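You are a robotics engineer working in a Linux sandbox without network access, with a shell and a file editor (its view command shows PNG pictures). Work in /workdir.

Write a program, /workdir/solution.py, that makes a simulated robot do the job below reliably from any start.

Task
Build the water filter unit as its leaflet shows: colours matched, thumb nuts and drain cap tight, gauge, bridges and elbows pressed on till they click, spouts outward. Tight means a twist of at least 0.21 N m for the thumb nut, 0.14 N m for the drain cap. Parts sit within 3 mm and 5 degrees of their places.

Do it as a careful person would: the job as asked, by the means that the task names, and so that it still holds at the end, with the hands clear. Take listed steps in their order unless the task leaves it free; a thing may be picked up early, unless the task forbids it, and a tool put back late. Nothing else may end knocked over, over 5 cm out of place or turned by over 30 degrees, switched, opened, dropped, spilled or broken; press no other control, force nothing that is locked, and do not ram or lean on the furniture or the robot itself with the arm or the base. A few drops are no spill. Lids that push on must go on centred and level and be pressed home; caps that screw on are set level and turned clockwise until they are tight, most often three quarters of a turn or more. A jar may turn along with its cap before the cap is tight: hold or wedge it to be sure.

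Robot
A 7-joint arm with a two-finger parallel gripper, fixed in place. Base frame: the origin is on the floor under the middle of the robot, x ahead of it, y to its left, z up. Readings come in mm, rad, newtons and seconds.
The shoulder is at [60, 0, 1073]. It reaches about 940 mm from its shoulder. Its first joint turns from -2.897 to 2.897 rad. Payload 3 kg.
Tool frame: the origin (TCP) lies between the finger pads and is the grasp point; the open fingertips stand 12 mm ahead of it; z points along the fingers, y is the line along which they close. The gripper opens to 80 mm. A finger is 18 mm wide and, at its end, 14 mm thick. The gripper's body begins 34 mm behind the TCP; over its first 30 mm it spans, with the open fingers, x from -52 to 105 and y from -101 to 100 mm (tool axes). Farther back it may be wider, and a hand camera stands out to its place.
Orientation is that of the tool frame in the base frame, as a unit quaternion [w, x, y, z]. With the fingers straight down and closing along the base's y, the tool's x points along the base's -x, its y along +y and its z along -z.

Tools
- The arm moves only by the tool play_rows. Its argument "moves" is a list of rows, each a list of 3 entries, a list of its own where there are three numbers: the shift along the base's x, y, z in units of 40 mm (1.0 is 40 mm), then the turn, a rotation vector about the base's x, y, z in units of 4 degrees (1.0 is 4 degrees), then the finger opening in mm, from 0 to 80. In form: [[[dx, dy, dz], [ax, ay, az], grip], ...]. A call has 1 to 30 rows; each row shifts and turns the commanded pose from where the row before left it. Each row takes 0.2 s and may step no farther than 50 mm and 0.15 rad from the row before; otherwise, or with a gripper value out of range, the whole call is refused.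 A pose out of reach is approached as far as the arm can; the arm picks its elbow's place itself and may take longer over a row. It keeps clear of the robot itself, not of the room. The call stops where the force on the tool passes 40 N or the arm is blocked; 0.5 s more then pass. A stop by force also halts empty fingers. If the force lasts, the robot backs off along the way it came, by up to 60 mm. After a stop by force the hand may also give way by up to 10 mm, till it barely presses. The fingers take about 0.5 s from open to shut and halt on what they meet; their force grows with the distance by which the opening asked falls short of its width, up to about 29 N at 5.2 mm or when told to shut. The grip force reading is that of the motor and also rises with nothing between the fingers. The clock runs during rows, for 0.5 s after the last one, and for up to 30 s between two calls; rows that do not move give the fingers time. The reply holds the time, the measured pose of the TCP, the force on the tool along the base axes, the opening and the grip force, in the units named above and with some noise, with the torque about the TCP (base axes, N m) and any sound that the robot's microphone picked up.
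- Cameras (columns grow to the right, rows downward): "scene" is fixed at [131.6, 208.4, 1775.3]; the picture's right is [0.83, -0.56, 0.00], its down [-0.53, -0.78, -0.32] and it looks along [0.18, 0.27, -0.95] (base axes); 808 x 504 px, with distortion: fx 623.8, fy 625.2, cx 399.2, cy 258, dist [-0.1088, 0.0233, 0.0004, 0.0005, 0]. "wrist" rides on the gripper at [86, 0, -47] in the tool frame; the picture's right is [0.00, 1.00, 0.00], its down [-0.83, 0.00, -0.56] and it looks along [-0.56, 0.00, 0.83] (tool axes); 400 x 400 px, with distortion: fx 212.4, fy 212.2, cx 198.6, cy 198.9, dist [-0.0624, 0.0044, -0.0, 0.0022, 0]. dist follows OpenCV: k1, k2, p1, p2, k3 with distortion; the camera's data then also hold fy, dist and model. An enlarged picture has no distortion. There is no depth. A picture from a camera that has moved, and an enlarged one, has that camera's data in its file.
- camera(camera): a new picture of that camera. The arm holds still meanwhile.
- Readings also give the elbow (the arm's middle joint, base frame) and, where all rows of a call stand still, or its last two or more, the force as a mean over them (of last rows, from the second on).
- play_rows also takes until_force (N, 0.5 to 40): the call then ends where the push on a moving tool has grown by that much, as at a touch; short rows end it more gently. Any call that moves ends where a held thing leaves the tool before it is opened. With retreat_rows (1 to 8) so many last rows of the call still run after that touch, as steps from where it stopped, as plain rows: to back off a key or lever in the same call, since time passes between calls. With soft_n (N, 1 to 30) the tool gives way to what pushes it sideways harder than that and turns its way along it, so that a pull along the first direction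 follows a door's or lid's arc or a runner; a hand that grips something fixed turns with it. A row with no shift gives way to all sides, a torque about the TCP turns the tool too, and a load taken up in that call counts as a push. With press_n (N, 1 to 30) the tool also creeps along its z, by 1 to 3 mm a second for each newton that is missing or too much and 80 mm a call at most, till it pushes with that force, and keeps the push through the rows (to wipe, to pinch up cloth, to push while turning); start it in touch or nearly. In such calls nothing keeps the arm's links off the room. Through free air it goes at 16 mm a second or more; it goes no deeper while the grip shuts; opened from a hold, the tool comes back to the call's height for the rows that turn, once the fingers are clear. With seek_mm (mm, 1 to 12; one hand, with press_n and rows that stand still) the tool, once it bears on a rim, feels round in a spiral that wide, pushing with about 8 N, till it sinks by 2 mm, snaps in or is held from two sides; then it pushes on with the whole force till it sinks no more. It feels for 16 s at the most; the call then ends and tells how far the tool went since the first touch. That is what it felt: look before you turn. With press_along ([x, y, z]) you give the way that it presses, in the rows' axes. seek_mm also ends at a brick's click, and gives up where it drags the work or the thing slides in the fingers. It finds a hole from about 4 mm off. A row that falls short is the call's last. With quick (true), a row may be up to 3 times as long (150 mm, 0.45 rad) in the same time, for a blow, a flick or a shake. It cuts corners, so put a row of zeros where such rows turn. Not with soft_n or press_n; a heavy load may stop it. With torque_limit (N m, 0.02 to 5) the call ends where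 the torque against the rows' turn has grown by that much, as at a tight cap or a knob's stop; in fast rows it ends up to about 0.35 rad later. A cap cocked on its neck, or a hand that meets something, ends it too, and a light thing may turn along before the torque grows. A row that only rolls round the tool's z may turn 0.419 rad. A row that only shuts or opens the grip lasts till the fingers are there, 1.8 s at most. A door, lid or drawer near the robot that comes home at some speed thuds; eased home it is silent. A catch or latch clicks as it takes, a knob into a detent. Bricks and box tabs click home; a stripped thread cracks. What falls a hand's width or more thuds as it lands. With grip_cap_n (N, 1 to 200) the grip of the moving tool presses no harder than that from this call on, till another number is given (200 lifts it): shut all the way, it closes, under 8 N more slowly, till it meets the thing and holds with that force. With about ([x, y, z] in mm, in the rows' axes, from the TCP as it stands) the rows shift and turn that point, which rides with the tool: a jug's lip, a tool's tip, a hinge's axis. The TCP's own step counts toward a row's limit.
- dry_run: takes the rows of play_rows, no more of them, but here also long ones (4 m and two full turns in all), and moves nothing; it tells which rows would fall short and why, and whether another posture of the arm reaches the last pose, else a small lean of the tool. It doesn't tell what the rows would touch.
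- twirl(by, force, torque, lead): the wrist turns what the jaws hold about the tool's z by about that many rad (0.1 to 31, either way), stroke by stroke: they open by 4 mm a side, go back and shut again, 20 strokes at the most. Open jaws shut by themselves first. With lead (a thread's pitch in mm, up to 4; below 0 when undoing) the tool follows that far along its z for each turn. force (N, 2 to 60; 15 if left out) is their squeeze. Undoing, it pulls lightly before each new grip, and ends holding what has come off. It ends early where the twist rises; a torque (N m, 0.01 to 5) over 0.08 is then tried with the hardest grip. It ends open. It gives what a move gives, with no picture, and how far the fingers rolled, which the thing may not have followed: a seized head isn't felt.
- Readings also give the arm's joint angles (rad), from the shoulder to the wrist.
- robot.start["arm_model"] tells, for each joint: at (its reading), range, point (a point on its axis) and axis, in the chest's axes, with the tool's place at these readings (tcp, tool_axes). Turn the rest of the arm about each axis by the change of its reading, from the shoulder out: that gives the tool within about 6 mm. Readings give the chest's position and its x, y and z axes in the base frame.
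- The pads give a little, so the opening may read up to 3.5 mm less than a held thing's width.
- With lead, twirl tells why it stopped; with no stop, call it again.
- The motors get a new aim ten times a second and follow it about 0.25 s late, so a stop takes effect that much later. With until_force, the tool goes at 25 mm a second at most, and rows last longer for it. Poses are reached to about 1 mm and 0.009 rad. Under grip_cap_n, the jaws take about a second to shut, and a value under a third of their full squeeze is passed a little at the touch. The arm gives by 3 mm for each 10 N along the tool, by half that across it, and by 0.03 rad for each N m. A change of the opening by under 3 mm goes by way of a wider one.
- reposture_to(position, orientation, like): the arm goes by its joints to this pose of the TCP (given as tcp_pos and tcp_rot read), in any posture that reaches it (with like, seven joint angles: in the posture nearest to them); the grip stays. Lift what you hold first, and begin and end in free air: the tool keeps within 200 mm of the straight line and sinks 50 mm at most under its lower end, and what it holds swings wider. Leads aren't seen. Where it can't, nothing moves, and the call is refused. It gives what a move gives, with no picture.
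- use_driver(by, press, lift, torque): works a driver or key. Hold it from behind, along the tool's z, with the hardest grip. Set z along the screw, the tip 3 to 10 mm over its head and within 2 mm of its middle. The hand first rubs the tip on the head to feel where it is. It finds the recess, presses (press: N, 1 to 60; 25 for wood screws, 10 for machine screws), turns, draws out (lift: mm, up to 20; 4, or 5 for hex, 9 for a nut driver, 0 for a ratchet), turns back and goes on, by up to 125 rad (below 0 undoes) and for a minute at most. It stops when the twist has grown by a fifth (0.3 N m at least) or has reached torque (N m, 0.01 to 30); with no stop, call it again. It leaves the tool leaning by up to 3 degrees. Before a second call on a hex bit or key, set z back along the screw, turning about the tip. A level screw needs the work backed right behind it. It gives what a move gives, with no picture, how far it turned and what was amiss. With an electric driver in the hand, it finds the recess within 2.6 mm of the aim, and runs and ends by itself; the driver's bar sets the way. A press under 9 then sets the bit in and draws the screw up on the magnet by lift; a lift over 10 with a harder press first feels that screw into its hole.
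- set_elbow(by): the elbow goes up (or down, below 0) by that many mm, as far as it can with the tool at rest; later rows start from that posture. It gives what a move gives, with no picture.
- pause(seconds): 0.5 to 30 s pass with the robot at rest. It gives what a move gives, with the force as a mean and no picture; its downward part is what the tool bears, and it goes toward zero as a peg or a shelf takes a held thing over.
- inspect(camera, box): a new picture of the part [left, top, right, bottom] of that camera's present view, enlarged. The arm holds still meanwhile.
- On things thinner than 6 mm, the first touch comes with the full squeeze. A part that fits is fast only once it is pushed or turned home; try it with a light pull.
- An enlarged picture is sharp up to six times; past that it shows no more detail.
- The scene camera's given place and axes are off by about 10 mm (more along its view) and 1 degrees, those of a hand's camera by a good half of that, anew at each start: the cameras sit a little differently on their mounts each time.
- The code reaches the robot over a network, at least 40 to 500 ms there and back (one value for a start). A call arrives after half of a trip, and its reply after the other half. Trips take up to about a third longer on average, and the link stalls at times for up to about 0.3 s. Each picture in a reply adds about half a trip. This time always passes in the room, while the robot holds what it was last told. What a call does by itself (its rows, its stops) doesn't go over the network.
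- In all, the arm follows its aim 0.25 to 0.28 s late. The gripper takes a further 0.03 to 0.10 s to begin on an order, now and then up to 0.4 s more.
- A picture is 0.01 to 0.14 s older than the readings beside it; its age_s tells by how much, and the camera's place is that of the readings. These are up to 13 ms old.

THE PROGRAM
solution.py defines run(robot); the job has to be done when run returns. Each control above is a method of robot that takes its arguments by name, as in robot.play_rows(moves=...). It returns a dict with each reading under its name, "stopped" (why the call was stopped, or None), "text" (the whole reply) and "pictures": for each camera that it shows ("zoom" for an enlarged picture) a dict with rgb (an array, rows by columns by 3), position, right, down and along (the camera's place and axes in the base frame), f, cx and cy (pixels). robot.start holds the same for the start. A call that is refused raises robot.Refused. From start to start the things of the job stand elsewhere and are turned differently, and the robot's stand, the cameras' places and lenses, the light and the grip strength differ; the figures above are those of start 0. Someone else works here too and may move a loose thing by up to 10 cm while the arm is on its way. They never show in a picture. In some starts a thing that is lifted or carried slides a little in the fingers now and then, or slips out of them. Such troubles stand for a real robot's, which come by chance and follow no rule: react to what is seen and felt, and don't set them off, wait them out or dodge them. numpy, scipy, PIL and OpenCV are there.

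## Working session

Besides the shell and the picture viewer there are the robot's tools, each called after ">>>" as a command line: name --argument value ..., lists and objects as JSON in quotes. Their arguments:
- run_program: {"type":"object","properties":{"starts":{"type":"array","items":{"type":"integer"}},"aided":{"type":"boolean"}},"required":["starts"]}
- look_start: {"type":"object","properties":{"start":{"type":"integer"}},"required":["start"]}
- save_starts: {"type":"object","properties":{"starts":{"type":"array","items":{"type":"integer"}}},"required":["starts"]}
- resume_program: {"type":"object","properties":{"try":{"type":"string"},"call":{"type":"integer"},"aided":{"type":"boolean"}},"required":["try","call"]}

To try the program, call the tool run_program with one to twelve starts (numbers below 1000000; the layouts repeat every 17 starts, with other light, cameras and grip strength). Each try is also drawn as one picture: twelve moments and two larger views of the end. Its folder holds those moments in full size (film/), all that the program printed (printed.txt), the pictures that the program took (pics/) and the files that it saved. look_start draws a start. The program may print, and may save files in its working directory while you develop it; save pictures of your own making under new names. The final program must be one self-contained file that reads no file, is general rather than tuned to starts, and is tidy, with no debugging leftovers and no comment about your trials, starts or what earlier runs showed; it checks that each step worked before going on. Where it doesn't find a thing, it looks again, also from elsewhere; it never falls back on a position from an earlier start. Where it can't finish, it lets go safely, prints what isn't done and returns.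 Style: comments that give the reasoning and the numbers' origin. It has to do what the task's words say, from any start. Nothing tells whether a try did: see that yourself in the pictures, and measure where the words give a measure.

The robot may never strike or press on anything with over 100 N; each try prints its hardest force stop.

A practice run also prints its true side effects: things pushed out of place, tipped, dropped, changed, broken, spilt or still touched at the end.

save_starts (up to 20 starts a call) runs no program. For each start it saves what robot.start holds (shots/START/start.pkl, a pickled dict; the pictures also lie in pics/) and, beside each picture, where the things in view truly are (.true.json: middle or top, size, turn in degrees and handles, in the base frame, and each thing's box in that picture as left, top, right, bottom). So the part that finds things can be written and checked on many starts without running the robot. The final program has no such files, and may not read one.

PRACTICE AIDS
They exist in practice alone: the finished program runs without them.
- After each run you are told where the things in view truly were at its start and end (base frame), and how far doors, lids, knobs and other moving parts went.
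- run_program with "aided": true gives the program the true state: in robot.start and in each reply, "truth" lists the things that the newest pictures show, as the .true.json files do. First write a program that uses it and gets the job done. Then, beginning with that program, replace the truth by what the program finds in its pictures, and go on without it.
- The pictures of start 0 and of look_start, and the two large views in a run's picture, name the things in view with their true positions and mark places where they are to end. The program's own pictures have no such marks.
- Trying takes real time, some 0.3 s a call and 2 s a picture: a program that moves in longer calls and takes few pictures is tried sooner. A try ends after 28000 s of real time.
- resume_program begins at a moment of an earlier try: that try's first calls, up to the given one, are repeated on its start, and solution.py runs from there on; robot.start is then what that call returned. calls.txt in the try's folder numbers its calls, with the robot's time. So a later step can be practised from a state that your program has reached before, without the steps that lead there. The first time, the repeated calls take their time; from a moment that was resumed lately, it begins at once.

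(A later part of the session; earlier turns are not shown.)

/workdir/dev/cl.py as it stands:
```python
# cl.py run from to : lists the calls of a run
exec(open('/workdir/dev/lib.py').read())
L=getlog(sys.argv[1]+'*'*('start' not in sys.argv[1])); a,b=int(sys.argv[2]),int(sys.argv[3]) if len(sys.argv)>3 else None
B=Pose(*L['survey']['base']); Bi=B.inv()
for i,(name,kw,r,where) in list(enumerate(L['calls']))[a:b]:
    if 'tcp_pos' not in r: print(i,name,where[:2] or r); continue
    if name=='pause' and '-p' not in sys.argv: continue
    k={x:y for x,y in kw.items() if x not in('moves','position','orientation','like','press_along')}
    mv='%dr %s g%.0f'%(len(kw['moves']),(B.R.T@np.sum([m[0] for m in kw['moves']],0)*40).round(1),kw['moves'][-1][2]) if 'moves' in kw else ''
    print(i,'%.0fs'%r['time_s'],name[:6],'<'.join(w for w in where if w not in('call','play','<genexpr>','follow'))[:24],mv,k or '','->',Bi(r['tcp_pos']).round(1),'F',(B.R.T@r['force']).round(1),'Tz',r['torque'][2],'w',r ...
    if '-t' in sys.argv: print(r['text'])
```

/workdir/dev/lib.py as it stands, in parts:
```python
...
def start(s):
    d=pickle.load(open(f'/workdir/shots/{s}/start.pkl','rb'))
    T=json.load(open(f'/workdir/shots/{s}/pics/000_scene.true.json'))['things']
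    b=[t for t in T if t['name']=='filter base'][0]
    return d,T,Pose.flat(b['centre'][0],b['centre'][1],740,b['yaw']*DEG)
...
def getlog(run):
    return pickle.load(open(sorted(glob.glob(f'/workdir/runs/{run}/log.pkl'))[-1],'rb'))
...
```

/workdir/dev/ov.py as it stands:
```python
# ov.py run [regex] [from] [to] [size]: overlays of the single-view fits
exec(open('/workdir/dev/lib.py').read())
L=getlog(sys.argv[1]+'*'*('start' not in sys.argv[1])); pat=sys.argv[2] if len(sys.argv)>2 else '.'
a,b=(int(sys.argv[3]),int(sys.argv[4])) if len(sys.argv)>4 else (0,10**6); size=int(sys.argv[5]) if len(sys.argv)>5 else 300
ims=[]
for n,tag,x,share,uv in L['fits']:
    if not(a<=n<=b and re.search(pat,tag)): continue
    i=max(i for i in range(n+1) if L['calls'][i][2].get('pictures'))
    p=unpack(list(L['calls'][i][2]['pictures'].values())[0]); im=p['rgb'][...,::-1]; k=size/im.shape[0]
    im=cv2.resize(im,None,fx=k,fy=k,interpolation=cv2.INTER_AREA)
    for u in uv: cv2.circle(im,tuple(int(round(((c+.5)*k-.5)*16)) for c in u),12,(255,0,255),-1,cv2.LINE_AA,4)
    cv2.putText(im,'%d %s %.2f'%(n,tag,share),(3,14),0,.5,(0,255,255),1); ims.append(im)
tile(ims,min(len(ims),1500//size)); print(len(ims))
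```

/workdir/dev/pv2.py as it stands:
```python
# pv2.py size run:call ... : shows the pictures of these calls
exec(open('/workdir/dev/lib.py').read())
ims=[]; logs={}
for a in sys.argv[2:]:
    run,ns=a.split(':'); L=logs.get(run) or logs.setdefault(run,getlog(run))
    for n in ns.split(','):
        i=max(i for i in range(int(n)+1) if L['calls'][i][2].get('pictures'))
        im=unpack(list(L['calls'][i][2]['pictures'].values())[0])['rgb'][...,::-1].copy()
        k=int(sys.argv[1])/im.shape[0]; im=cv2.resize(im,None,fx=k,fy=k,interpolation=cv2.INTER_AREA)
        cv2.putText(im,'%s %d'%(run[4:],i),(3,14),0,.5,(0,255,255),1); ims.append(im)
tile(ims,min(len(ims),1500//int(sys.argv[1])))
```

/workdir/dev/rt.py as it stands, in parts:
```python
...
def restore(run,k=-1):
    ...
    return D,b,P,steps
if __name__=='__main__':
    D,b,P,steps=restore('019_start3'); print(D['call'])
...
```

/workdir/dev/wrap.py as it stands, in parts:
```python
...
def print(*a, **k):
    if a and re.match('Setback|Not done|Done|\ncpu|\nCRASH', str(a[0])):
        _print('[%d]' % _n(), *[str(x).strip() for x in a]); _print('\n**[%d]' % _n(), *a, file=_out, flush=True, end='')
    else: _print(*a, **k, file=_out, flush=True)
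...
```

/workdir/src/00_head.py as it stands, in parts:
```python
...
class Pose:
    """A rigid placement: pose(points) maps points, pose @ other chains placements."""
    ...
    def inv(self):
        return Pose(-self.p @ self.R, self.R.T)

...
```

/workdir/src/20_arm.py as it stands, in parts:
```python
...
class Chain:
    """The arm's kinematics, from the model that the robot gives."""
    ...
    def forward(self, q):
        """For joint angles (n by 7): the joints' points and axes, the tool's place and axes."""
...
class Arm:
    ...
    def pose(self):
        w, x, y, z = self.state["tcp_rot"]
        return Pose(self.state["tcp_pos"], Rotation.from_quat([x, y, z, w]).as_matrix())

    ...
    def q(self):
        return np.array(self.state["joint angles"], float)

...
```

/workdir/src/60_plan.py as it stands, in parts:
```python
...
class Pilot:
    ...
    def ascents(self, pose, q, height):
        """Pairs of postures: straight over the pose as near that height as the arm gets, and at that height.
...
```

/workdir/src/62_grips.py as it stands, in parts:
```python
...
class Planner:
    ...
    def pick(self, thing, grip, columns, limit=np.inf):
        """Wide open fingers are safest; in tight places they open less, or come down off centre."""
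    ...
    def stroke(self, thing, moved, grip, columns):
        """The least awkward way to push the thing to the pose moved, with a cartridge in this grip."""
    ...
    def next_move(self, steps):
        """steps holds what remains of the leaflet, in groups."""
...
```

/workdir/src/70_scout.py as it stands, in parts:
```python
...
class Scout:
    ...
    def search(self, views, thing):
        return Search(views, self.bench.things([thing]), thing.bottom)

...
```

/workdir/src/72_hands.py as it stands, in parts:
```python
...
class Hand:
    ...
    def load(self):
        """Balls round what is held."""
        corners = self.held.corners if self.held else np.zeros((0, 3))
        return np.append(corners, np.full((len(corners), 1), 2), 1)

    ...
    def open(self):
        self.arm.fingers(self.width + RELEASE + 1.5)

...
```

View /workdir/dev/t.png

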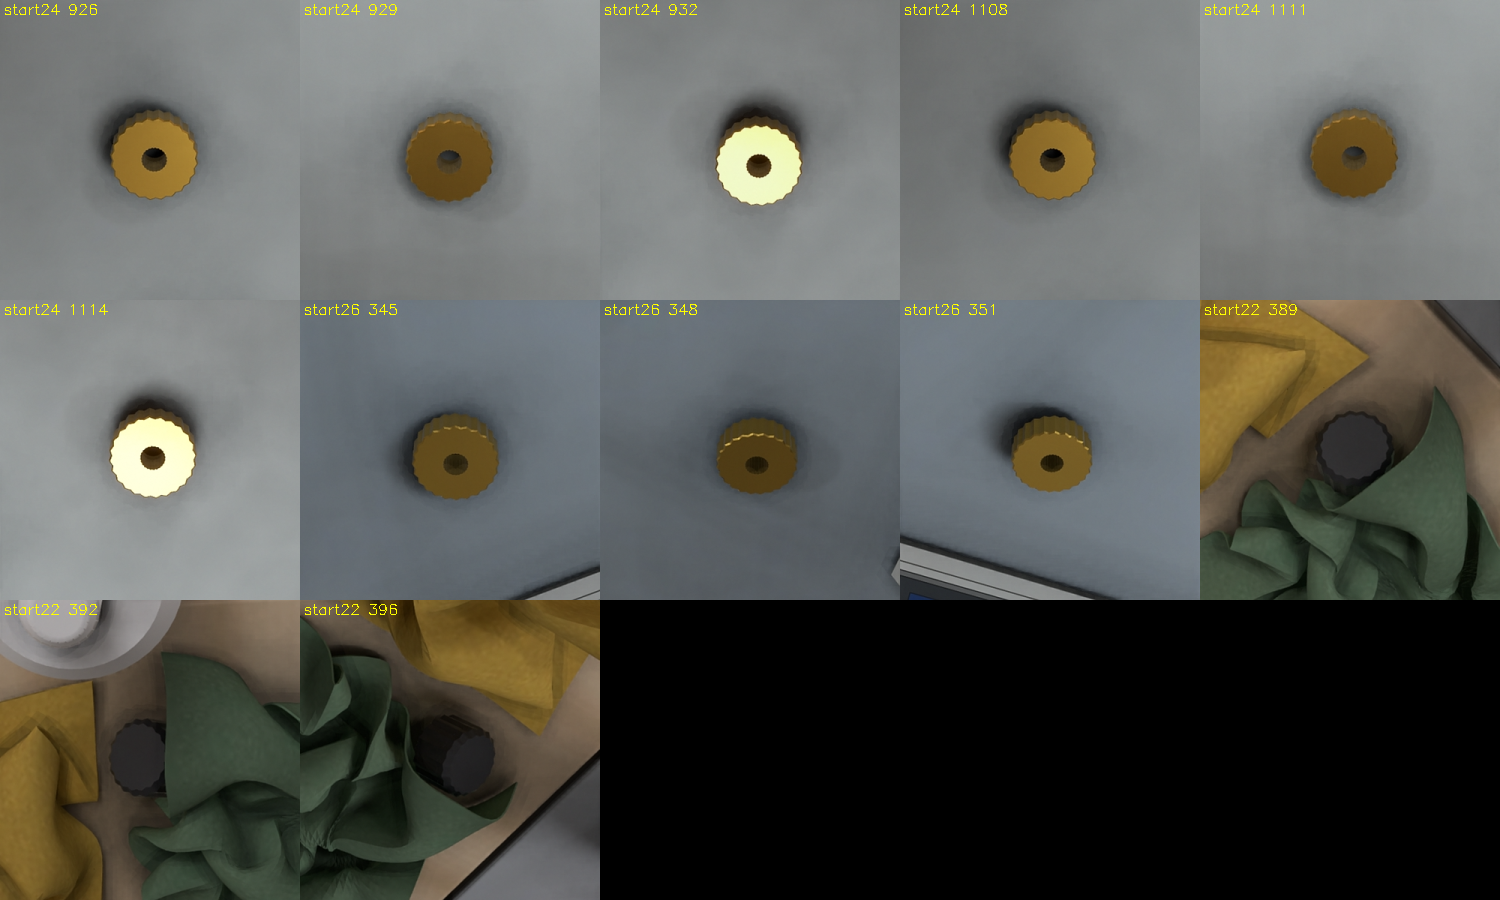

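```bash
cd /workdir && export OMP_NUM_THREADS=1 && python3 dev/pv2.py 370 029_start11:1055,1058,1061,1038 029_start16:1116,1119,1122,1228; python3 dev/cl.py 029_start16 1060 1096 | cut -c1-190; grep -A6 '^#106[0-9] red\|^#105[0-9] red' runs/029_start16/dev.txt | cut -c1-250;  grep -A2 '^#1228' runs/029_start16/dev.txt | cut -c1-250
```

```text
1060 1660s repost go<travel<come_over<gras   -> [  86.7 -101.6  261.1] F [ 0.  -0.1 -0.3] Tz 0.02 w 23.9 
1061 1662s repost go<travel<come_over<gras   -> [ 145.4 -189.6  187.1] F [-0.5  0.5  0.3] Tz 0.01 w 23.9 
1062 1662s play_r stand<fingers<grasp<take 1r [0. 0. 0.] g35  -> [ 145.3 -189.5  187.3] F [-0.4 -0.1 -0.1] Tz -0.02 w 35.1 
1064 camera ['wide', 'review']
1065 1670s play_r lower<grasp<take<carry_o 11r [   0.3   -0.  -135.3] g35 {'until_force': 3.5} -> [ 145.9 -189.7   53. ] F [-0.2 -0.1  0. ] Tz -0.02 w 35.1 
1066 1671s repost go<settle<lower<grasp<ta   -> [ 146.  -189.4   50.4] F [-0.2 -0.1 -1.1] Tz -0.01 w 35.1 
1068 inspect ['zoom', 'close_look']
1069 1674s play_r lower<grasp<take<carry_o 3r [ -0.5  -0.1 -28.1] g35 {'until_force': 3.5} -> [ 144.7 -189.6   22.2] F [ 0.6 -0.8 -0.2] Tz 0.01 w 35.1 
1070 1675s repost go<settle<lower<grasp<ta   -> [ 145.3 -189.4   19.9] F [ 0.8  0.1 -0.3] Tz 0.02 w 35.1 
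1072 1677s play_r stand<fingers<grasp<take 1r [0. 0. 0.] g0  -> [ 145.3 -189.4   20.1] F [-0.2 -0.5  0.2] Tz -0.03 w 16.4 
1074 1680s play_r rise<take<carry_out<_car 3r [ 0.  0. 10.] g0 {'until_force': 9} -> [ 145.2 -189.4   30.4] F [ 0.6 -0.3 -0.6] Tz 0.01 w 16.4 
1075 1682s play_r rise<travel<come_over<fi 8r [  0.    0.  239.8] g0  -> [ 144.9 -189.8  269.9] F [ 0.5  0.4 -1.1] Tz 0.01 w 15.7 
1076 1683s repost go<travel<come_over<fit<   -> [-97.7  24.4 270.6] F [0.5 0.1 0.2] Tz 0.0 w 15.7 
1077 1684s play_r travel<come_over<fit<car 1r [  1.5  -0.3 -21.9] g0  -> [-94.4  23.  248.6] F [-0.2  0.2 -0.3] Tz 0.0 w 15.7 
1078 1685s play_r lower<fit<carry_out<_car 2r [-1.8  1.   0.1] g0 {'until_force': 3.5} -> [-96.   24.2 248.9] F [ 0.3 -1.   0. ] Tz -0.01 w 15.7 
1079 1686s repost go<settle<lower<fit<carr   -> [-96.1  24.1 246.6] F [-0.2  0.1  0.6] Tz 0.0 w 15.7 
1081 inspect ['zoom', 'check_hold']
1082 inspect ['zoom', 'aim']
1083 1690s play_r lower<fit<carry_out<_car 3r [ -0.9   0.3 -23.2] g0 {'until_force': 3.5} -> [-97.   24.3 223.5] F [0.4 0.1 0.3] Tz 0.01 w 15.7 
1084 1691s repost go<settle<lower<fit<carr   -> [-97.3  24.4 221.6] F [-1.2 -0.9  0.9] Tz 0.02 w 15.7 
1086 1695s play_r stand<press<enter<fit<ca 13r [0. 0. 0.] g0 {'press_n': 4} -> [-96.8  24.4 214.9] F [ 0.1 -1.1  4.2] Tz 0.01 w 15.7 
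1087 1697s play_r stand<press<snap<fit<car 7r [0. 0. 0.] g0 {'press_n': 9} -> [-96.7  24.4 213.1] F [ 0.4 -2.6  7.4] Tz -0.01 w 15.7 
1088 1699s play_r stand<press<snap<fit<car 7r [0. 0. 0.] g0 {'press_n': 13} -> [-96.5  24.5 212.8] F [-0.5 -4.4 12.6] Tz 0.02 w 15.7 
1089 1701s play_r stand<press<snap<fit<car 7r [0. 0. 0.] g0 {'press_n': 18} -> [-96.3  24.4 212.7] F [ 1.3 -5.2 17.5] Tz 0.01 w 15.7 
1091 inspect ['zoom', 'check_hold']
1092 1704s play_r rise<back_off<recover<wo 9r [ 0.  0. 35.] g0 {'until_force': 9} -> [-96.3  24.3 213. ] F [-0.4 -0.2  1.9] Tz 0.0 w 15.7 stopped in row 2: the force on the tool 
1093 1705s play_r stand<fingers<open<let_g 1r [0. 0. 0.] g27  -> [-97.3  24.7 212.7] F [0.1 0.7 0.3] Tz 0.01 w 26.9 
1094 1707s play_r rise<let_go<_let_go2<bac 5r [ 0.   0.  32.3] g27  -> [-97.4  24.2 244.9] F [-0.8  0.2  0.1] Tz -0.02 w 26.9 
1095 1710s repost go<travel<visit<look_dow   -> [ -7.1 -58.6 349.7] F [-0.7 -0.4 -0.6] Tz 0.01 w 26.9 
#1059 red elbow(146,-189) c0.0 L0 s0.0 pin(-0.1,0.4,-2.5)0.88 hold(-0.2,6.5,-0.8,-2.3)0.46 aim(-0.3,0.8)0.76 hold(0.1,6.0,-2.1,-2.2)0.50
**[1091] Setback: the red elbow didn't click base(0.2,-0.0)0.93
  #1122 exam red elbow(-102,31,195) t90 -> TRUE(8.0,-18.3,-35.4) t0
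  #1131 exam red elbow(54,214,15) t0 -> TRUE(-154.0,-114.9,84.7) t0
  #1228 exam red elbow(-102,26,202) t0 -> (-103,25,203) t0 TRUE(-28.8,28.0,-9.2) t0
#1228 survey ((-50, -25.0, 0),) missing []
#1228 red elbow(-95,24)>(255,-195) c0.8 L0 s0.0 pin(0.0,-0.4)0.86 hold(-0.6,-0.2,0.1)0.58
#1228 survey ((-50, -25.0, 0),) missing []
#1228 red elbow(-95,24)>(255,-195) c0.8 L0 s0.0 pin(0.0,-0.4)0.86 hold(-0.6,-0.2,0.1)0.58
#1254 red elbow(255,-195) c0.4 L0 s0.0 pin(0.8,-0.3)0.91 hold(-0.2,0.2,0.5)0.87 aim(0.5,-0.4)0.55 end(-0.4,-0.0,0.0) align(-0.1,0.1,0.6)0.87
#1286 blue elbow(278,5) c0.4 L10 s0.4 pin(-0.2,0.4,1.2)0.89 hold(0.2,-0.0,-0.7,-0.2)0.66 aim(0.7,-1.7)0.41 SEEK end(-0.6,-0.7,-0.1) align(0.4,-0.6,0.3)0.75 base(-0.0,0.1)0.93
```

View /workdir/dev/t.png

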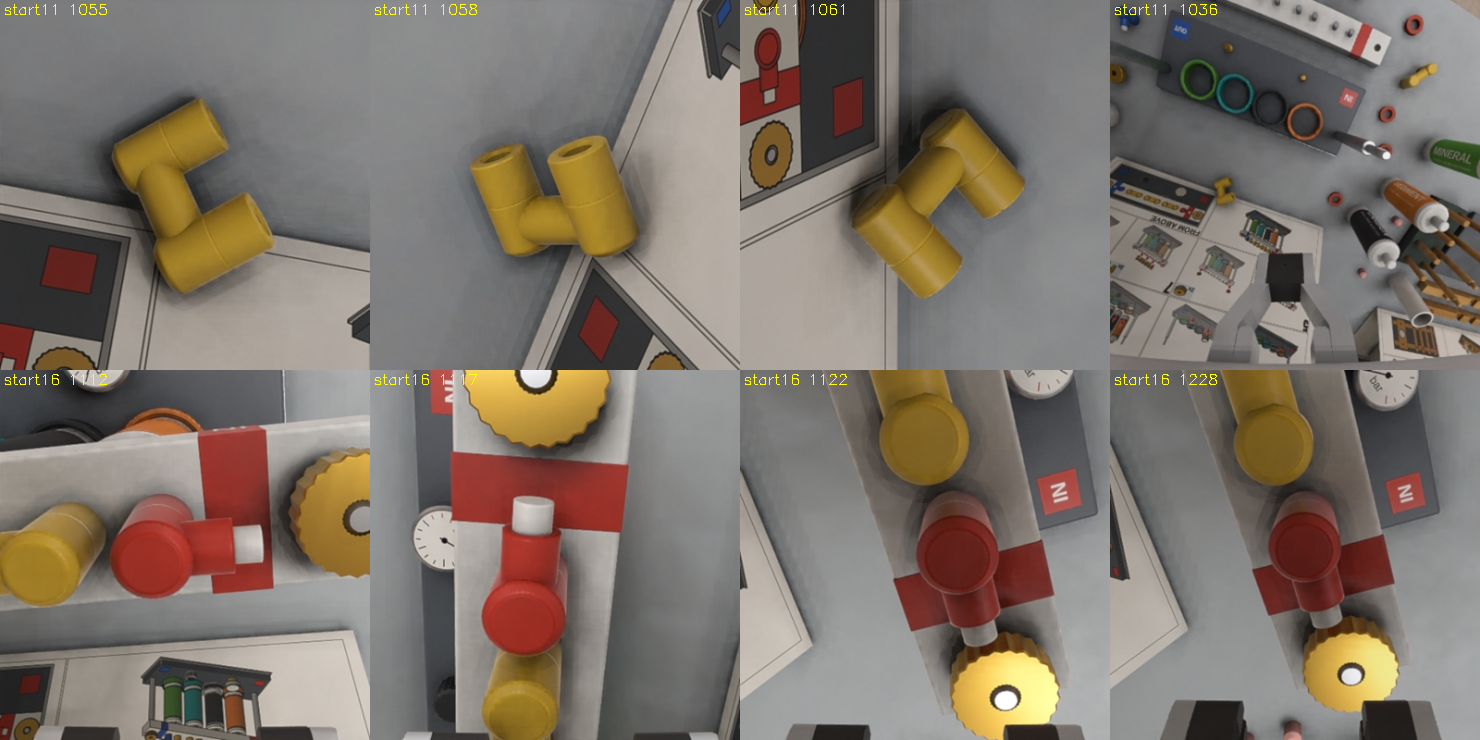

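```bash
cd /workdir && export OMP_NUM_THREADS=1 && cat > dev/sn.py <<'E'
exec(open('/workdir/dev/lib.py').read())
for run in sys.argv[1:]:
    L=getlog(run); B=Pose(*L['survey']['base']); Bi=B.inv(); line=''
    for i,(n,kw,r,w) in enumerate(L['calls']):
        if 'snap' in w and 'press_n' in kw:
            if kw['press_n']==9:
                p=L['calls'][i-1][2]; 
                if 'tcp_pos' in p: line+='\n%s %d x%d z%.1f%s'%(run[4:],i,Bi(r['tcp_pos'])[0],Bi(p['tcp_pos'])[2],'!'*('snap' in p['text'] or 'click' in p['text']))
            F=B.R.T@r['force']; line+=' | %.1f (%.0f,%.0f,%.0f)%s'%(Bi(r['tcp_pos'])[2],*F,'!'*bool(re.search('heard.*(snap|click)',r['text'])))
    print(line,end='')
E
python3 dev/sn.py 029_start12 029_start16 029_start19 029_start6 028_start8 028_start5 029_start11; echo; grep -A1 elbow runs/029_start12/dev.txt | tail -4 | cut -c1-400;  grep elbow runs/029_start6/dev.txt | tail -2 | cut -c1-400; python3 dev/ov.py 029_start12 'align' 0 9999 370
```

```text
start12 303 x-56 z51.3 | 49.1 (-4,-2,6)!
start12 1034 x-56 z207.7! | 207.6 (-2,-4,9)
start12 1067 x-1 z209.3 | 207.1 (-1,1,8)!
start12 1101 x56 z207.0! | 207.0 (-1,-2,8)
start12 1139 x95 z206.1! | 206.1 (-1,0,8)
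start12 1149 x95 z206.3 | 206.3 (-1,-4,10) | 206.3 (-2,-4,13) | 206.2 (-2,-7,18) | 206.3 (-0,0,-1)
start12 1163 x95 z206.3 | 206.3 (-1,-3,10) | 206.2 (-2,-5,13) | 206.2 (-2,-8,17) | 206.2 (-1,1,0)
start12 1177 x95 z206.3 | 206.2 (-2,-4,10) | 206.2 (-2,-4,14) | 206.1 (-4,-7,17) | 206.1 (0,-0,-0)
start12 1214 x-95 z206.2! | 206.2 (0,-2,7)
start16 246 x-58 z49.2! | 49.2 (-1,-3,9)
start16 984 x-56 z207.9! | 207.9 (-2,-5,9)
start16 1017 x0 z208.0! | 208.0 (-3,-5,7)
start16 1050 x55 z208.1! | 208.0 (-4,-4,8)
start16 1087 x-96 z214.9 | 213.1 (0,-3,7) | 212.8 (-1,-4,13) | 212.7 (1,-5,17)
start16 1282 x-96 z206.7! | 206.7 (-0,-2,8)
start16 1316 x95 z206.9! | 206.9 (0,-3,8)
start19 348 x-57 z55.4! | 55.4 (0,1,10)
start19 1061 x-55 z207.6! | 207.5 (-1,-3,10)
start19 1092 x0 z209.5 | 206.4 (-1,-1,9)!
start19 1124 x56 z206.1! | 205.9 (-0,-1,9)
start19 1162 x97 z211.7 | 206.5 (-5,-4,10)!
start19 1196 x-95 z211.7 | 207.1 (2,-3,8)!
start6 190 x-58 z53.1 | 48.7 (4,-3,9)!
start6 919 x-56 z207.5! | 207.5 (-0,-3,9)
start6 952 x0 z215.5 | 207.4 (0,-3,10)!
start6 984 x55 z207.3! | 207.3 (1,-2,9)
start6 1023 x94 z206.8! | 206.8 (-1,-3,9)
start6 1061 x-94 z213.3! | 213.3 (-0,1,8)
start8 412 x-57 z49.0! | 49.0 (-2,-3,8)
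start8 1099 x-56 z207.9! | 207.9 (-2,-3,10)
start8 1131 x1 z213.0! | 213.0 (-2,-2,10)
start8 1167 x56 z216.0 | 213.5 (1,-0,9)!
start8 1204 x96 z206.6! | 206.6 (-2,-3,9)
start8 1239 x-97 z206.2! | 206.2 (2,-2,10)
start5 535 x-56 z48.7! | 48.7 (-0,-2,8)
start11 1090 x-56 z48.7! | 48.7 (1,-3,9)
start11 1795 x-57 z208.0! | 208.0 (0,-4,10)
start11 1832 x0 z207.8! | 207.8 (1,-3,8)
#1111 blue elbow(136,-180) c0.0 L0 s0.0 pin(-0.1,-0.3,3.1)0.85 hold(0.2,-0.7,-0.6,-2.4)0.65 aim(-0.1,0.5)0.57 end(-0.2,0.8,-0.3) align(-0.2,-0.2,3.2)0.71 align(-0.0,-0.2,2.8)0.80 align(-0.2,-0.0,2.9)0.77
#1183 red elbow(184,-230) c0.1 L0 s0.0 pin(1.0,-1.9,1.0)0.92 hold(-0.0,-0.5,-0.2,-1.8)0.73 aim(-0.5,1.5)0.75 SEEK end(1.6,-0.9,-0.4) align(-1.6,-0.1,2.3)0.91 base(-0.0,0.2)0.93
**[1228] Not done: the blue elbow may point askew
**[1228] 
#994 blue elbow(238,183) c0.0 L10 s0.0 pin(-1.5,0.0,-0.3)0.92 hold(0.1,-0.3,-0.1,0.7)0.63 aim(1.3,-0.3)0.54 end(-0.4,-0.0,-0.0) align(-0.4,0.6,-1.2)0.90
#1027 red elbow(201,-72) c0.6 L20 s0.0 pin(-1.0,0.3,-0.9)0.87 hold(0.0,0.1,-1.1,3.3)0.71 aim(0.4,-1.0)0.70 end(0.4,0.4,-0.3) align(-0.3,0.5,-2.4)0.89 base(0.2,-0.2)0.93
4
```

View /workdir/dev/t.png

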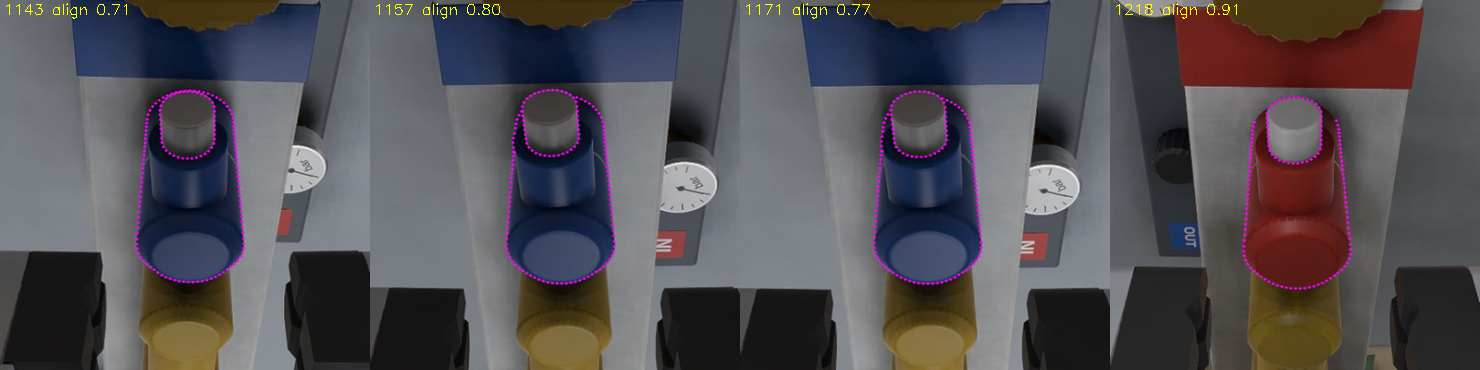

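```bash
cd /workdir && export OMP_NUM_THREADS=1 && python3 dev/cl.py 029_start26 203 222 | cut -c1-170; python3 dev/cl.py 029_start26 380 392 | cut -c1-170; grep -B1 -A3 '\[385\]' runs/029_start26/dev.txt | cut -c1-200
cat > dev/q1.py <<'E'
exec(open('/workdir/dev/rt.py').read().split("if __name__")[0])
M=pickle.load(open('runs/029_start26/marks.pkl','rb')); print([m['call'] for m in M])
k=[m['call'] for m in M].index(191)
D,b,P,steps=restore('029_start26',k); m=P.next_move(steps); pi=P.pilot; Bi=b.base.pose.inv()
L=getlog('029_start26'); pi.arm.state={**pi.arm.state,**L['calls'][207][2]}
print(m.thing.kind.name,pi.arm.q,m.pick.q,m.stroke.start.q, Bi(m.stroke.start.tool.p))
for h in range(260,560,40):
    print(h,[[ (np.round(Bi(pi.chain.forward(q[None])[2][0])),q[3].round(2)) for q in pair] for pair in pi.ascents(pi.arm.pose,pi.arm.q,b.level+h)])
    print('   ',[[ (np.round(Bi(pi.chain.forward(q[None])[2][0])),q[3].round(2)) for q in pair] for pair in pi.ascents(m.stroke.start.tool,m.stroke.start.q,b.level+h)])
E
python3 dev/q1.py 2>&1 | sed 's/array//g; s/np.float64//g' | cut -c1-250
```

```text
203 352s play_r lower<grasp<take<carry_o 5r [  0.1  -0.3 -50.1] g62 {'until_force': 3.5} -> [  58.7 -209.3  119.4] F [-0.5  0.1 -0.2] Tz -0.05 w 61.4 
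204 353s repost go<settle<lower<grasp<ta   -> [  59.5 -208.5  117.2] F [ 0.1 -0.1  0.3] Tz 0.01 w 61.4 
206 356s play_r stand<fingers<grasp<take 1r [0. 0. 0.] g0  -> [  59.9 -208.8  117.2] F [-0.5 -0.4  0.4] Tz 0.02 w 43.8 
208 358s play_r rise<take<carry_out<_car 3r [ 0.  0. 10.] g0 {'until_force': 9} -> [  60.6 -208.8  126.6] F [ 0.6  0.4 -1.4] Tz 0.0 w 43.8 
209 365s play_r rise<back_off<recover<wo 9r [ 0.  0. 35.] g0 {'until_force': 9} -> [  60.  -209.1  162.4] F [ 0.1 -0.8 -0.4] Tz 0.0 w 43.8 
210 369s play_r rise<back_off<recover<wo 9r [ 0.  0. 35.] g0 {'until_force': 9} -> [  59.5 -208.6  197.5] F [ 0.4 -0.4 -1.3] Tz 0.04 w 43.8 
211 372s play_r rise<back_off<recover<wo 9r [ 0.  0. 35.] g0 {'until_force': 9} -> [  59.7 -208.9  231.7] F [-0.2  0.2 -1.1] Tz 0.0 w 43.8 
212 375s play_r rise<back_off<recover<wo 9r [ 0.  0. 35.] g0 {'until_force': 9} -> [  59.7 -208.6  267.4] F [-0.7 -0.7 -2.1] Tz 0.05 w 43.8 
213 378s play_r rise<back_off<recover<wo 9r [ 0.  0. 35.] g0 {'until_force': 9} -> [  59.6 -208.9  302.5] F [ 0.5  0.2 -1.6] Tz 0.0 w 43.8 
214 380s play_r rise<travel<come_over<se 7r [  0.    0.  209.7] g0  -> [  60.3 -208.6  512.7] F [ 0.7 -0.6 -1. ] Tz 0.0 w 43.8 
215 382s repost go<travel<come_over<set_   -> [   8.8 -111.2  312.3] F [-0.3  0.6 -1.7] Tz -0.02 w 43.8 
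216 385s repost go<travel<come_over<set_   -> [-144.4  -51.2  298.6] F [-0.1 -0.  -1.4] Tz 0.01 w 43.8 
217 387s repost go<travel<come_over<set_   -> [-300.3  -59.7  512. ] F [-0.4  0.5 -1.4] Tz 0.03 w 43.8 
218 389s play_r travel<come_over<set_dow 6r [   0.1    0.4 -219.8] g0  -> [-299.   -57.3  291.9] F [ 0.1  0.3 -1.1] Tz 0.01 w 43.8 
220 camera ['wide', 'review']
221 inspect ['zoom', 'check_hold']
380 742s play_r rise<travel<travel<trave 2r [ 0.   0.  34.5] g0  -> [192.8  19.  471.7] F [ 0.1  1.  -1. ] Tz -0.02 w 36.9 
381 743s repost go<travel<travel<travel<   -> [183.6   2.5 495.8] F [-0.4  0.2 -1.4] Tz 0.03 w 36.9 
382 reposture_to {'refused': 'it found no way there; nothing moved'}
383 745s play_r rise<travel<travel<trave 1r [ 0.   0.  17.9] g0  -> [183.1   2.2 515.2] F [-1.1 -0.5 -1.4] Tz 0.02 w 36.9 
384 746s repost go<travel<travel<travel<   -> [174.9 -15.7 538.1] F [ 0.4  0.4 -0.3] Tz -0.02 w 36.9 
385 reposture_to {'refused': 'it found no way there; nothing moved'}
386 749s play_r rise<back_off<recover<wo 9r [ 0.  0. 35.] g0 {'until_force': 9} -> [175.5 -16.9 559.1] F [ 1.2 -0.5 -1.3] Tz 0.0 w 36.9 
387 750s repost go<travel<come_over<set_   -> [166.9 -35.7 559.6] F [-0.2  0.2 -0.3] Tz 0.03 w 36.9 
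388 752s repost go<travel<come_over<set_   -> [219.6  74.3 198. ] F [ 0.4 -0.5 -0.7] Tz 0.0 w 36.9 
390 camera ['wide', 'review']
391 inspect ['zoom', 'check_hold']

**[385] Setback: no clear way there
#386 gauge(219,73)>(219,73) c0.4 L30 s0.0 hold-skip base(0.2,-0.1)0.92
#415 gauge(219,74) c0.6 L30 s0.0 pin(-0.1,0.2)0.80 hold-skip aim(-0.1,0.3)0.74 end(-0.1,-0.3,-0.1)
#444 drain cap(200,-112) c0.6 L0 s0.0 pin(-0.4,0.8)0.85 hold(-0.1,0.1,0.3)0.62 aim(0.1,0.4)0.83 T(-15,10,11,17,21,19,27,21,19,16)False T(-17,16,23)True end(0.1,0.0,-2.6) base(-0.2,-0.5)0.92
[104, 131, 162, 191, 253, 295, 351, 415, 444, 594, 626, 661, 696, 744, 777, 809, 842, 882, 925, 961, 1062, 1141, 1220, 1299]
teal cartridge [ 1.51  0.45 -0.88  2.43  2.15  0.07 -1.55] [ 0.55  0.26  0.    2.72  0.53 -0.37 -0.17] [ 0.28  1.28  0.    0.67  0.48  0.85 -1.03] [253.74 139.13 120.  ]
260 [[(([  60., -210.,  240.]), (2.23)), (([  52., -228.,  260.]), (2.3))], [(([  60., -210.,  240.]), (2.23)), (([  40., -214.,  260.]), (2.26))], [(([  60., -210.,  240.]), (2.23)), (([  70., -227.,  260.]), (2.25))]]
    [[(([254., 139., 220.]), (0.71)), (([245., 121., 260.]), (0.96))], [(([254., 139., 220.]), (0.71)), (([234., 136., 260.]), (0.87))], [(([254., 139., 220.]), (0.71)), (([263., 122., 260.]), (0.83))]]
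300 []
    [[(([254., 139., 223.]), (0.71)), (([245., 121., 300.]), (0.89))], [(([254., 139., 223.]), (0.71)), (([234., 136., 300.]), (0.79))], [(([254., 139., 223.]), (0.71)), (([263., 122., 300.]), (0.74))]]
340 []
    [[(([254., 139., 214.]), (0.72)), (([245., 121., 340.]), (0.78))], [(([254., 139., 214.]), (0.72)), (([214., 133., 340.]), (0.86))], [(([254., 139., 214.]), (0.72)), (([273., 104., 340.]), (0.77))]]
380 []
    [[(([254., 139., 194.]), (0.73)), (([236., 103., 380.]), (0.92))], [(([254., 139., 194.]), (0.73)), (([194., 130., 380.]), (0.88))], [(([254., 139., 194.]), (0.73)), (([283.,  87., 380.]), (0.76))]]
420 []
    [[(([254., 139., 206.]), (0.73)), (([236., 103., 420.]), (0.73))], [(([254., 139., 206.]), (0.73)), (([175., 127., 420.]), (0.87))], [(([254., 139., 206.]), (0.73)), (([302.,  52., 420.]), (0.82))]]
460 []
    [[(([254., 139., 217.]), (0.72)), (([227.,  85., 460.]), (0.81))], [(([254., 139., 217.]), (0.72)), (([155., 123., 460.]), (0.82))], [(([254., 139., 217.]), (0.72)), (([322.,  17., 460.]), (0.81))]]
500 []
    [[(([254., 139., 229.]), (0.7)), (([219.,  67., 500.]), (0.83))], [(([254., 139., 229.]), (0.7)), (([135., 120., 500.]), (0.7))], [(([254., 139., 229.]), (0.7)), (([341., -18., 500.]), (0.72))]]
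540 []
    [[(([254., 139., 180.]), (0.73)), (([210.,  49., 540.]), (0.81))], [(([254., 139., 180.]), (0.73)), (([ 96., 114., 540.]), (0.7))]]
```

```bash
cd /workdir && export OMP_NUM_THREADS=1 && grep -c REFUSED runs/02[4-9]*/dev.txt | grep -v ':0'; cat > dev/q2.py <<'E'
exec(open('/workdir/dev/lib.py').read())
for run in sys.argv[1:]:
    L=getlog(run); C=Chain(L['start'])
    for i,(n,kw,r,w) in enumerate(L['calls']):
        if 'refused' in r:
            st=next(L['calls'][j][2] for j in range(i,0,-1) if 'tcp_pos' in L['calls'][j][2]); a=np.array(st['joint angles']); b=np.array(kw['like'])
            T=C.forward(np.linspace(a,b,21))[2]
            print(run,i,r['refused'][:60],'\n  ',a,np.array(st['tcp_pos']),'\n  ',b,np.array(kw['position']).round(),'minz',T[:,2].min().round(), 'model miss',(T[-1]-kw['position']).round(1))
print(C.low,C.high)
E
python3 dev/q2.py $(grep -c REFUSED runs/02[4-9]*/dev.txt | grep -v ':0' | cut -d/ -f2) | cut -c1-200 | head -70
```

```text
runs/024_start4/dev.txt:1
runs/026_start2/dev.txt:2
runs/026_start6/dev.txt:1
runs/028_start8/dev.txt:1
runs/029_start26/dev.txt:8
024_start4 238 it found no way there; nothing moved 
   [ 0.65  1.4  -0.43  0.56  0.13  1.39  2.07] [757.8 323.  790.3] 
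   [ 0.72  1.22 -0.4   0.99  0.04  1.01  1.72] [759. 324. 767.] minz 767.0 model miss [ 0.4 -3.4 -0. ]
026_start2 188 it found no way there; nothing moved 
   [ 2.28  1.05 -1.9   2.43  1.25  1.61  0.84] [ 389.7  294.  1010.3] 
   [ 0.63 -0.24  0.    2.53  0.46  0.87  1.37] [ 389.  294. 1009.] minz 831.0 model miss [-0. -0.  0.]
026_start2 245 it found no way there; nothing moved 
   [ 2.38  1.08 -1.77  2.27  0.72  1.44 -1.42] [ 384.5  297.4 1010.9] 
   [ 0.83 -0.09  0.    2.31 -0.25  1.19 -0.62] [ 386.  299. 1009.] minz 848.0 model miss [-0. -0.  0.]
026_start6 163 it found no way there; nothing moved 
   [-0.33  0.65  1.93  2.4  -0.45  1.38 -2.49] [  69.8  383.8 1009.5] 
   [ 1.51 -0.22  0.    2.43  0.07  1.27 -2.98] [  71.  383. 1010.] minz 890.0 model miss [-0. -0.  0.]
028_start8 122 it found no way there; nothing moved 
   [ 1.01  0.93  0.13  0.82 -0.06  1.05 -3.28] [ 459.7  747.5 1045.4] 
   [ 0.88  0.81  0.05  0.95  0.1   1.34 -1.29] [ 521.  623. 1037.] minz 1037.0 model miss [0. 0. 0.]
029_start26 367 it found no way there; nothing moved 
   [ 0.24  0.95 -0.05  0.86  0.57  1.35  1.48] [810.8 260.2 993.9] 
   [ 0.2   0.57  0.21  1.56  0.01  0.79 -0.53] [745. 282. 988.] minz 984.0 model miss [0. 0. 0.]
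029_start26 368 it found no way there; nothing moved 
   [ 0.24  0.95 -0.05  0.86  0.57  1.35  1.48] [810.8 260.2 993.9] 
   [ 0.19  0.56  0.22  1.56  0.02  0.8  -0.54] [743. 285. 994.] minz 988.0 model miss [0. 0. 0.]
029_start26 370 it found no way there; nothing moved 
   [ 0.23  0.96 -0.04  0.75  0.56  1.44  1.53] [ 810.9  261.  1036.7] 
   [ 0.14  0.52  0.29  1.51  0.1   0.88 -0.59] [ 745.  293. 1047.] minz 1037.0 model miss [0. 0. 0.]
029_start26 373 it found no way there; nothing moved 
   [ 0.24  0.81 -0.05  0.9   0.56  1.44  1.52] [ 791.8  254.6 1077.4] 
   [ 0.12  0.41  0.3   1.57  0.18  0.92 -0.66] [ 718.  301. 1093.] minz 1077.0 model miss [0. 0. 0.]
029_start26 376 it found no way there; nothing moved 
   [ 0.23  0.71 -0.05  0.92  0.55  1.51  1.55] [ 773.   247.7 1137.5] 
   [ 0.09  0.31  0.34  1.54  0.26  1.02 -0.7 ] [ 699.  303. 1165.] minz 1137.0 model miss [0. 0. 0.]
029_start26 379 it found no way there; nothing moved 
   [ 0.23  0.62 -0.05  0.96  0.55  1.55  1.57] [ 753.9  241.4 1177. ] 
   [ 0.09  0.25  0.33  1.52  0.29  1.1  -0.71] [ 682.  301. 1205.] minz 1178.0 model miss [0. 0. 0.]
029_start26 382 it found no way there; nothing moved 
   [ 0.21  0.6  -0.04  0.86  0.55  1.67  1.63] [ 735.7  235.  1235.6] 
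   [ 0.07  0.22  0.33  1.41  0.3   1.23 -0.7 ] [ 671.  294. 1269.] minz 1236.0 model miss [0. 0. 0.]
029_start26 385 it found no way there; nothing moved 
   [ 0.2   0.56 -0.04  0.81  0.55  1.75  1.67] [ 716.7  228.4 1277.9] 
   [ 0.06  0.2   0.33  1.33  0.3   1.32 -0.68] [ 661.  287. 1309.] minz 1277.0 model miss [0. 0. 0.]
[-2.86 -1.73 -2.86  0.1  -2.86 -0.58 -3.65] [2.86 1.73 2.86 3.04 2.86 3.12 2.08]
```

```bash
cd /workdir && export OMP_NUM_THREADS=1 && python3 dev/ov.py 029_start11 'pin|hold' 200 620 250
```

```text
14
```

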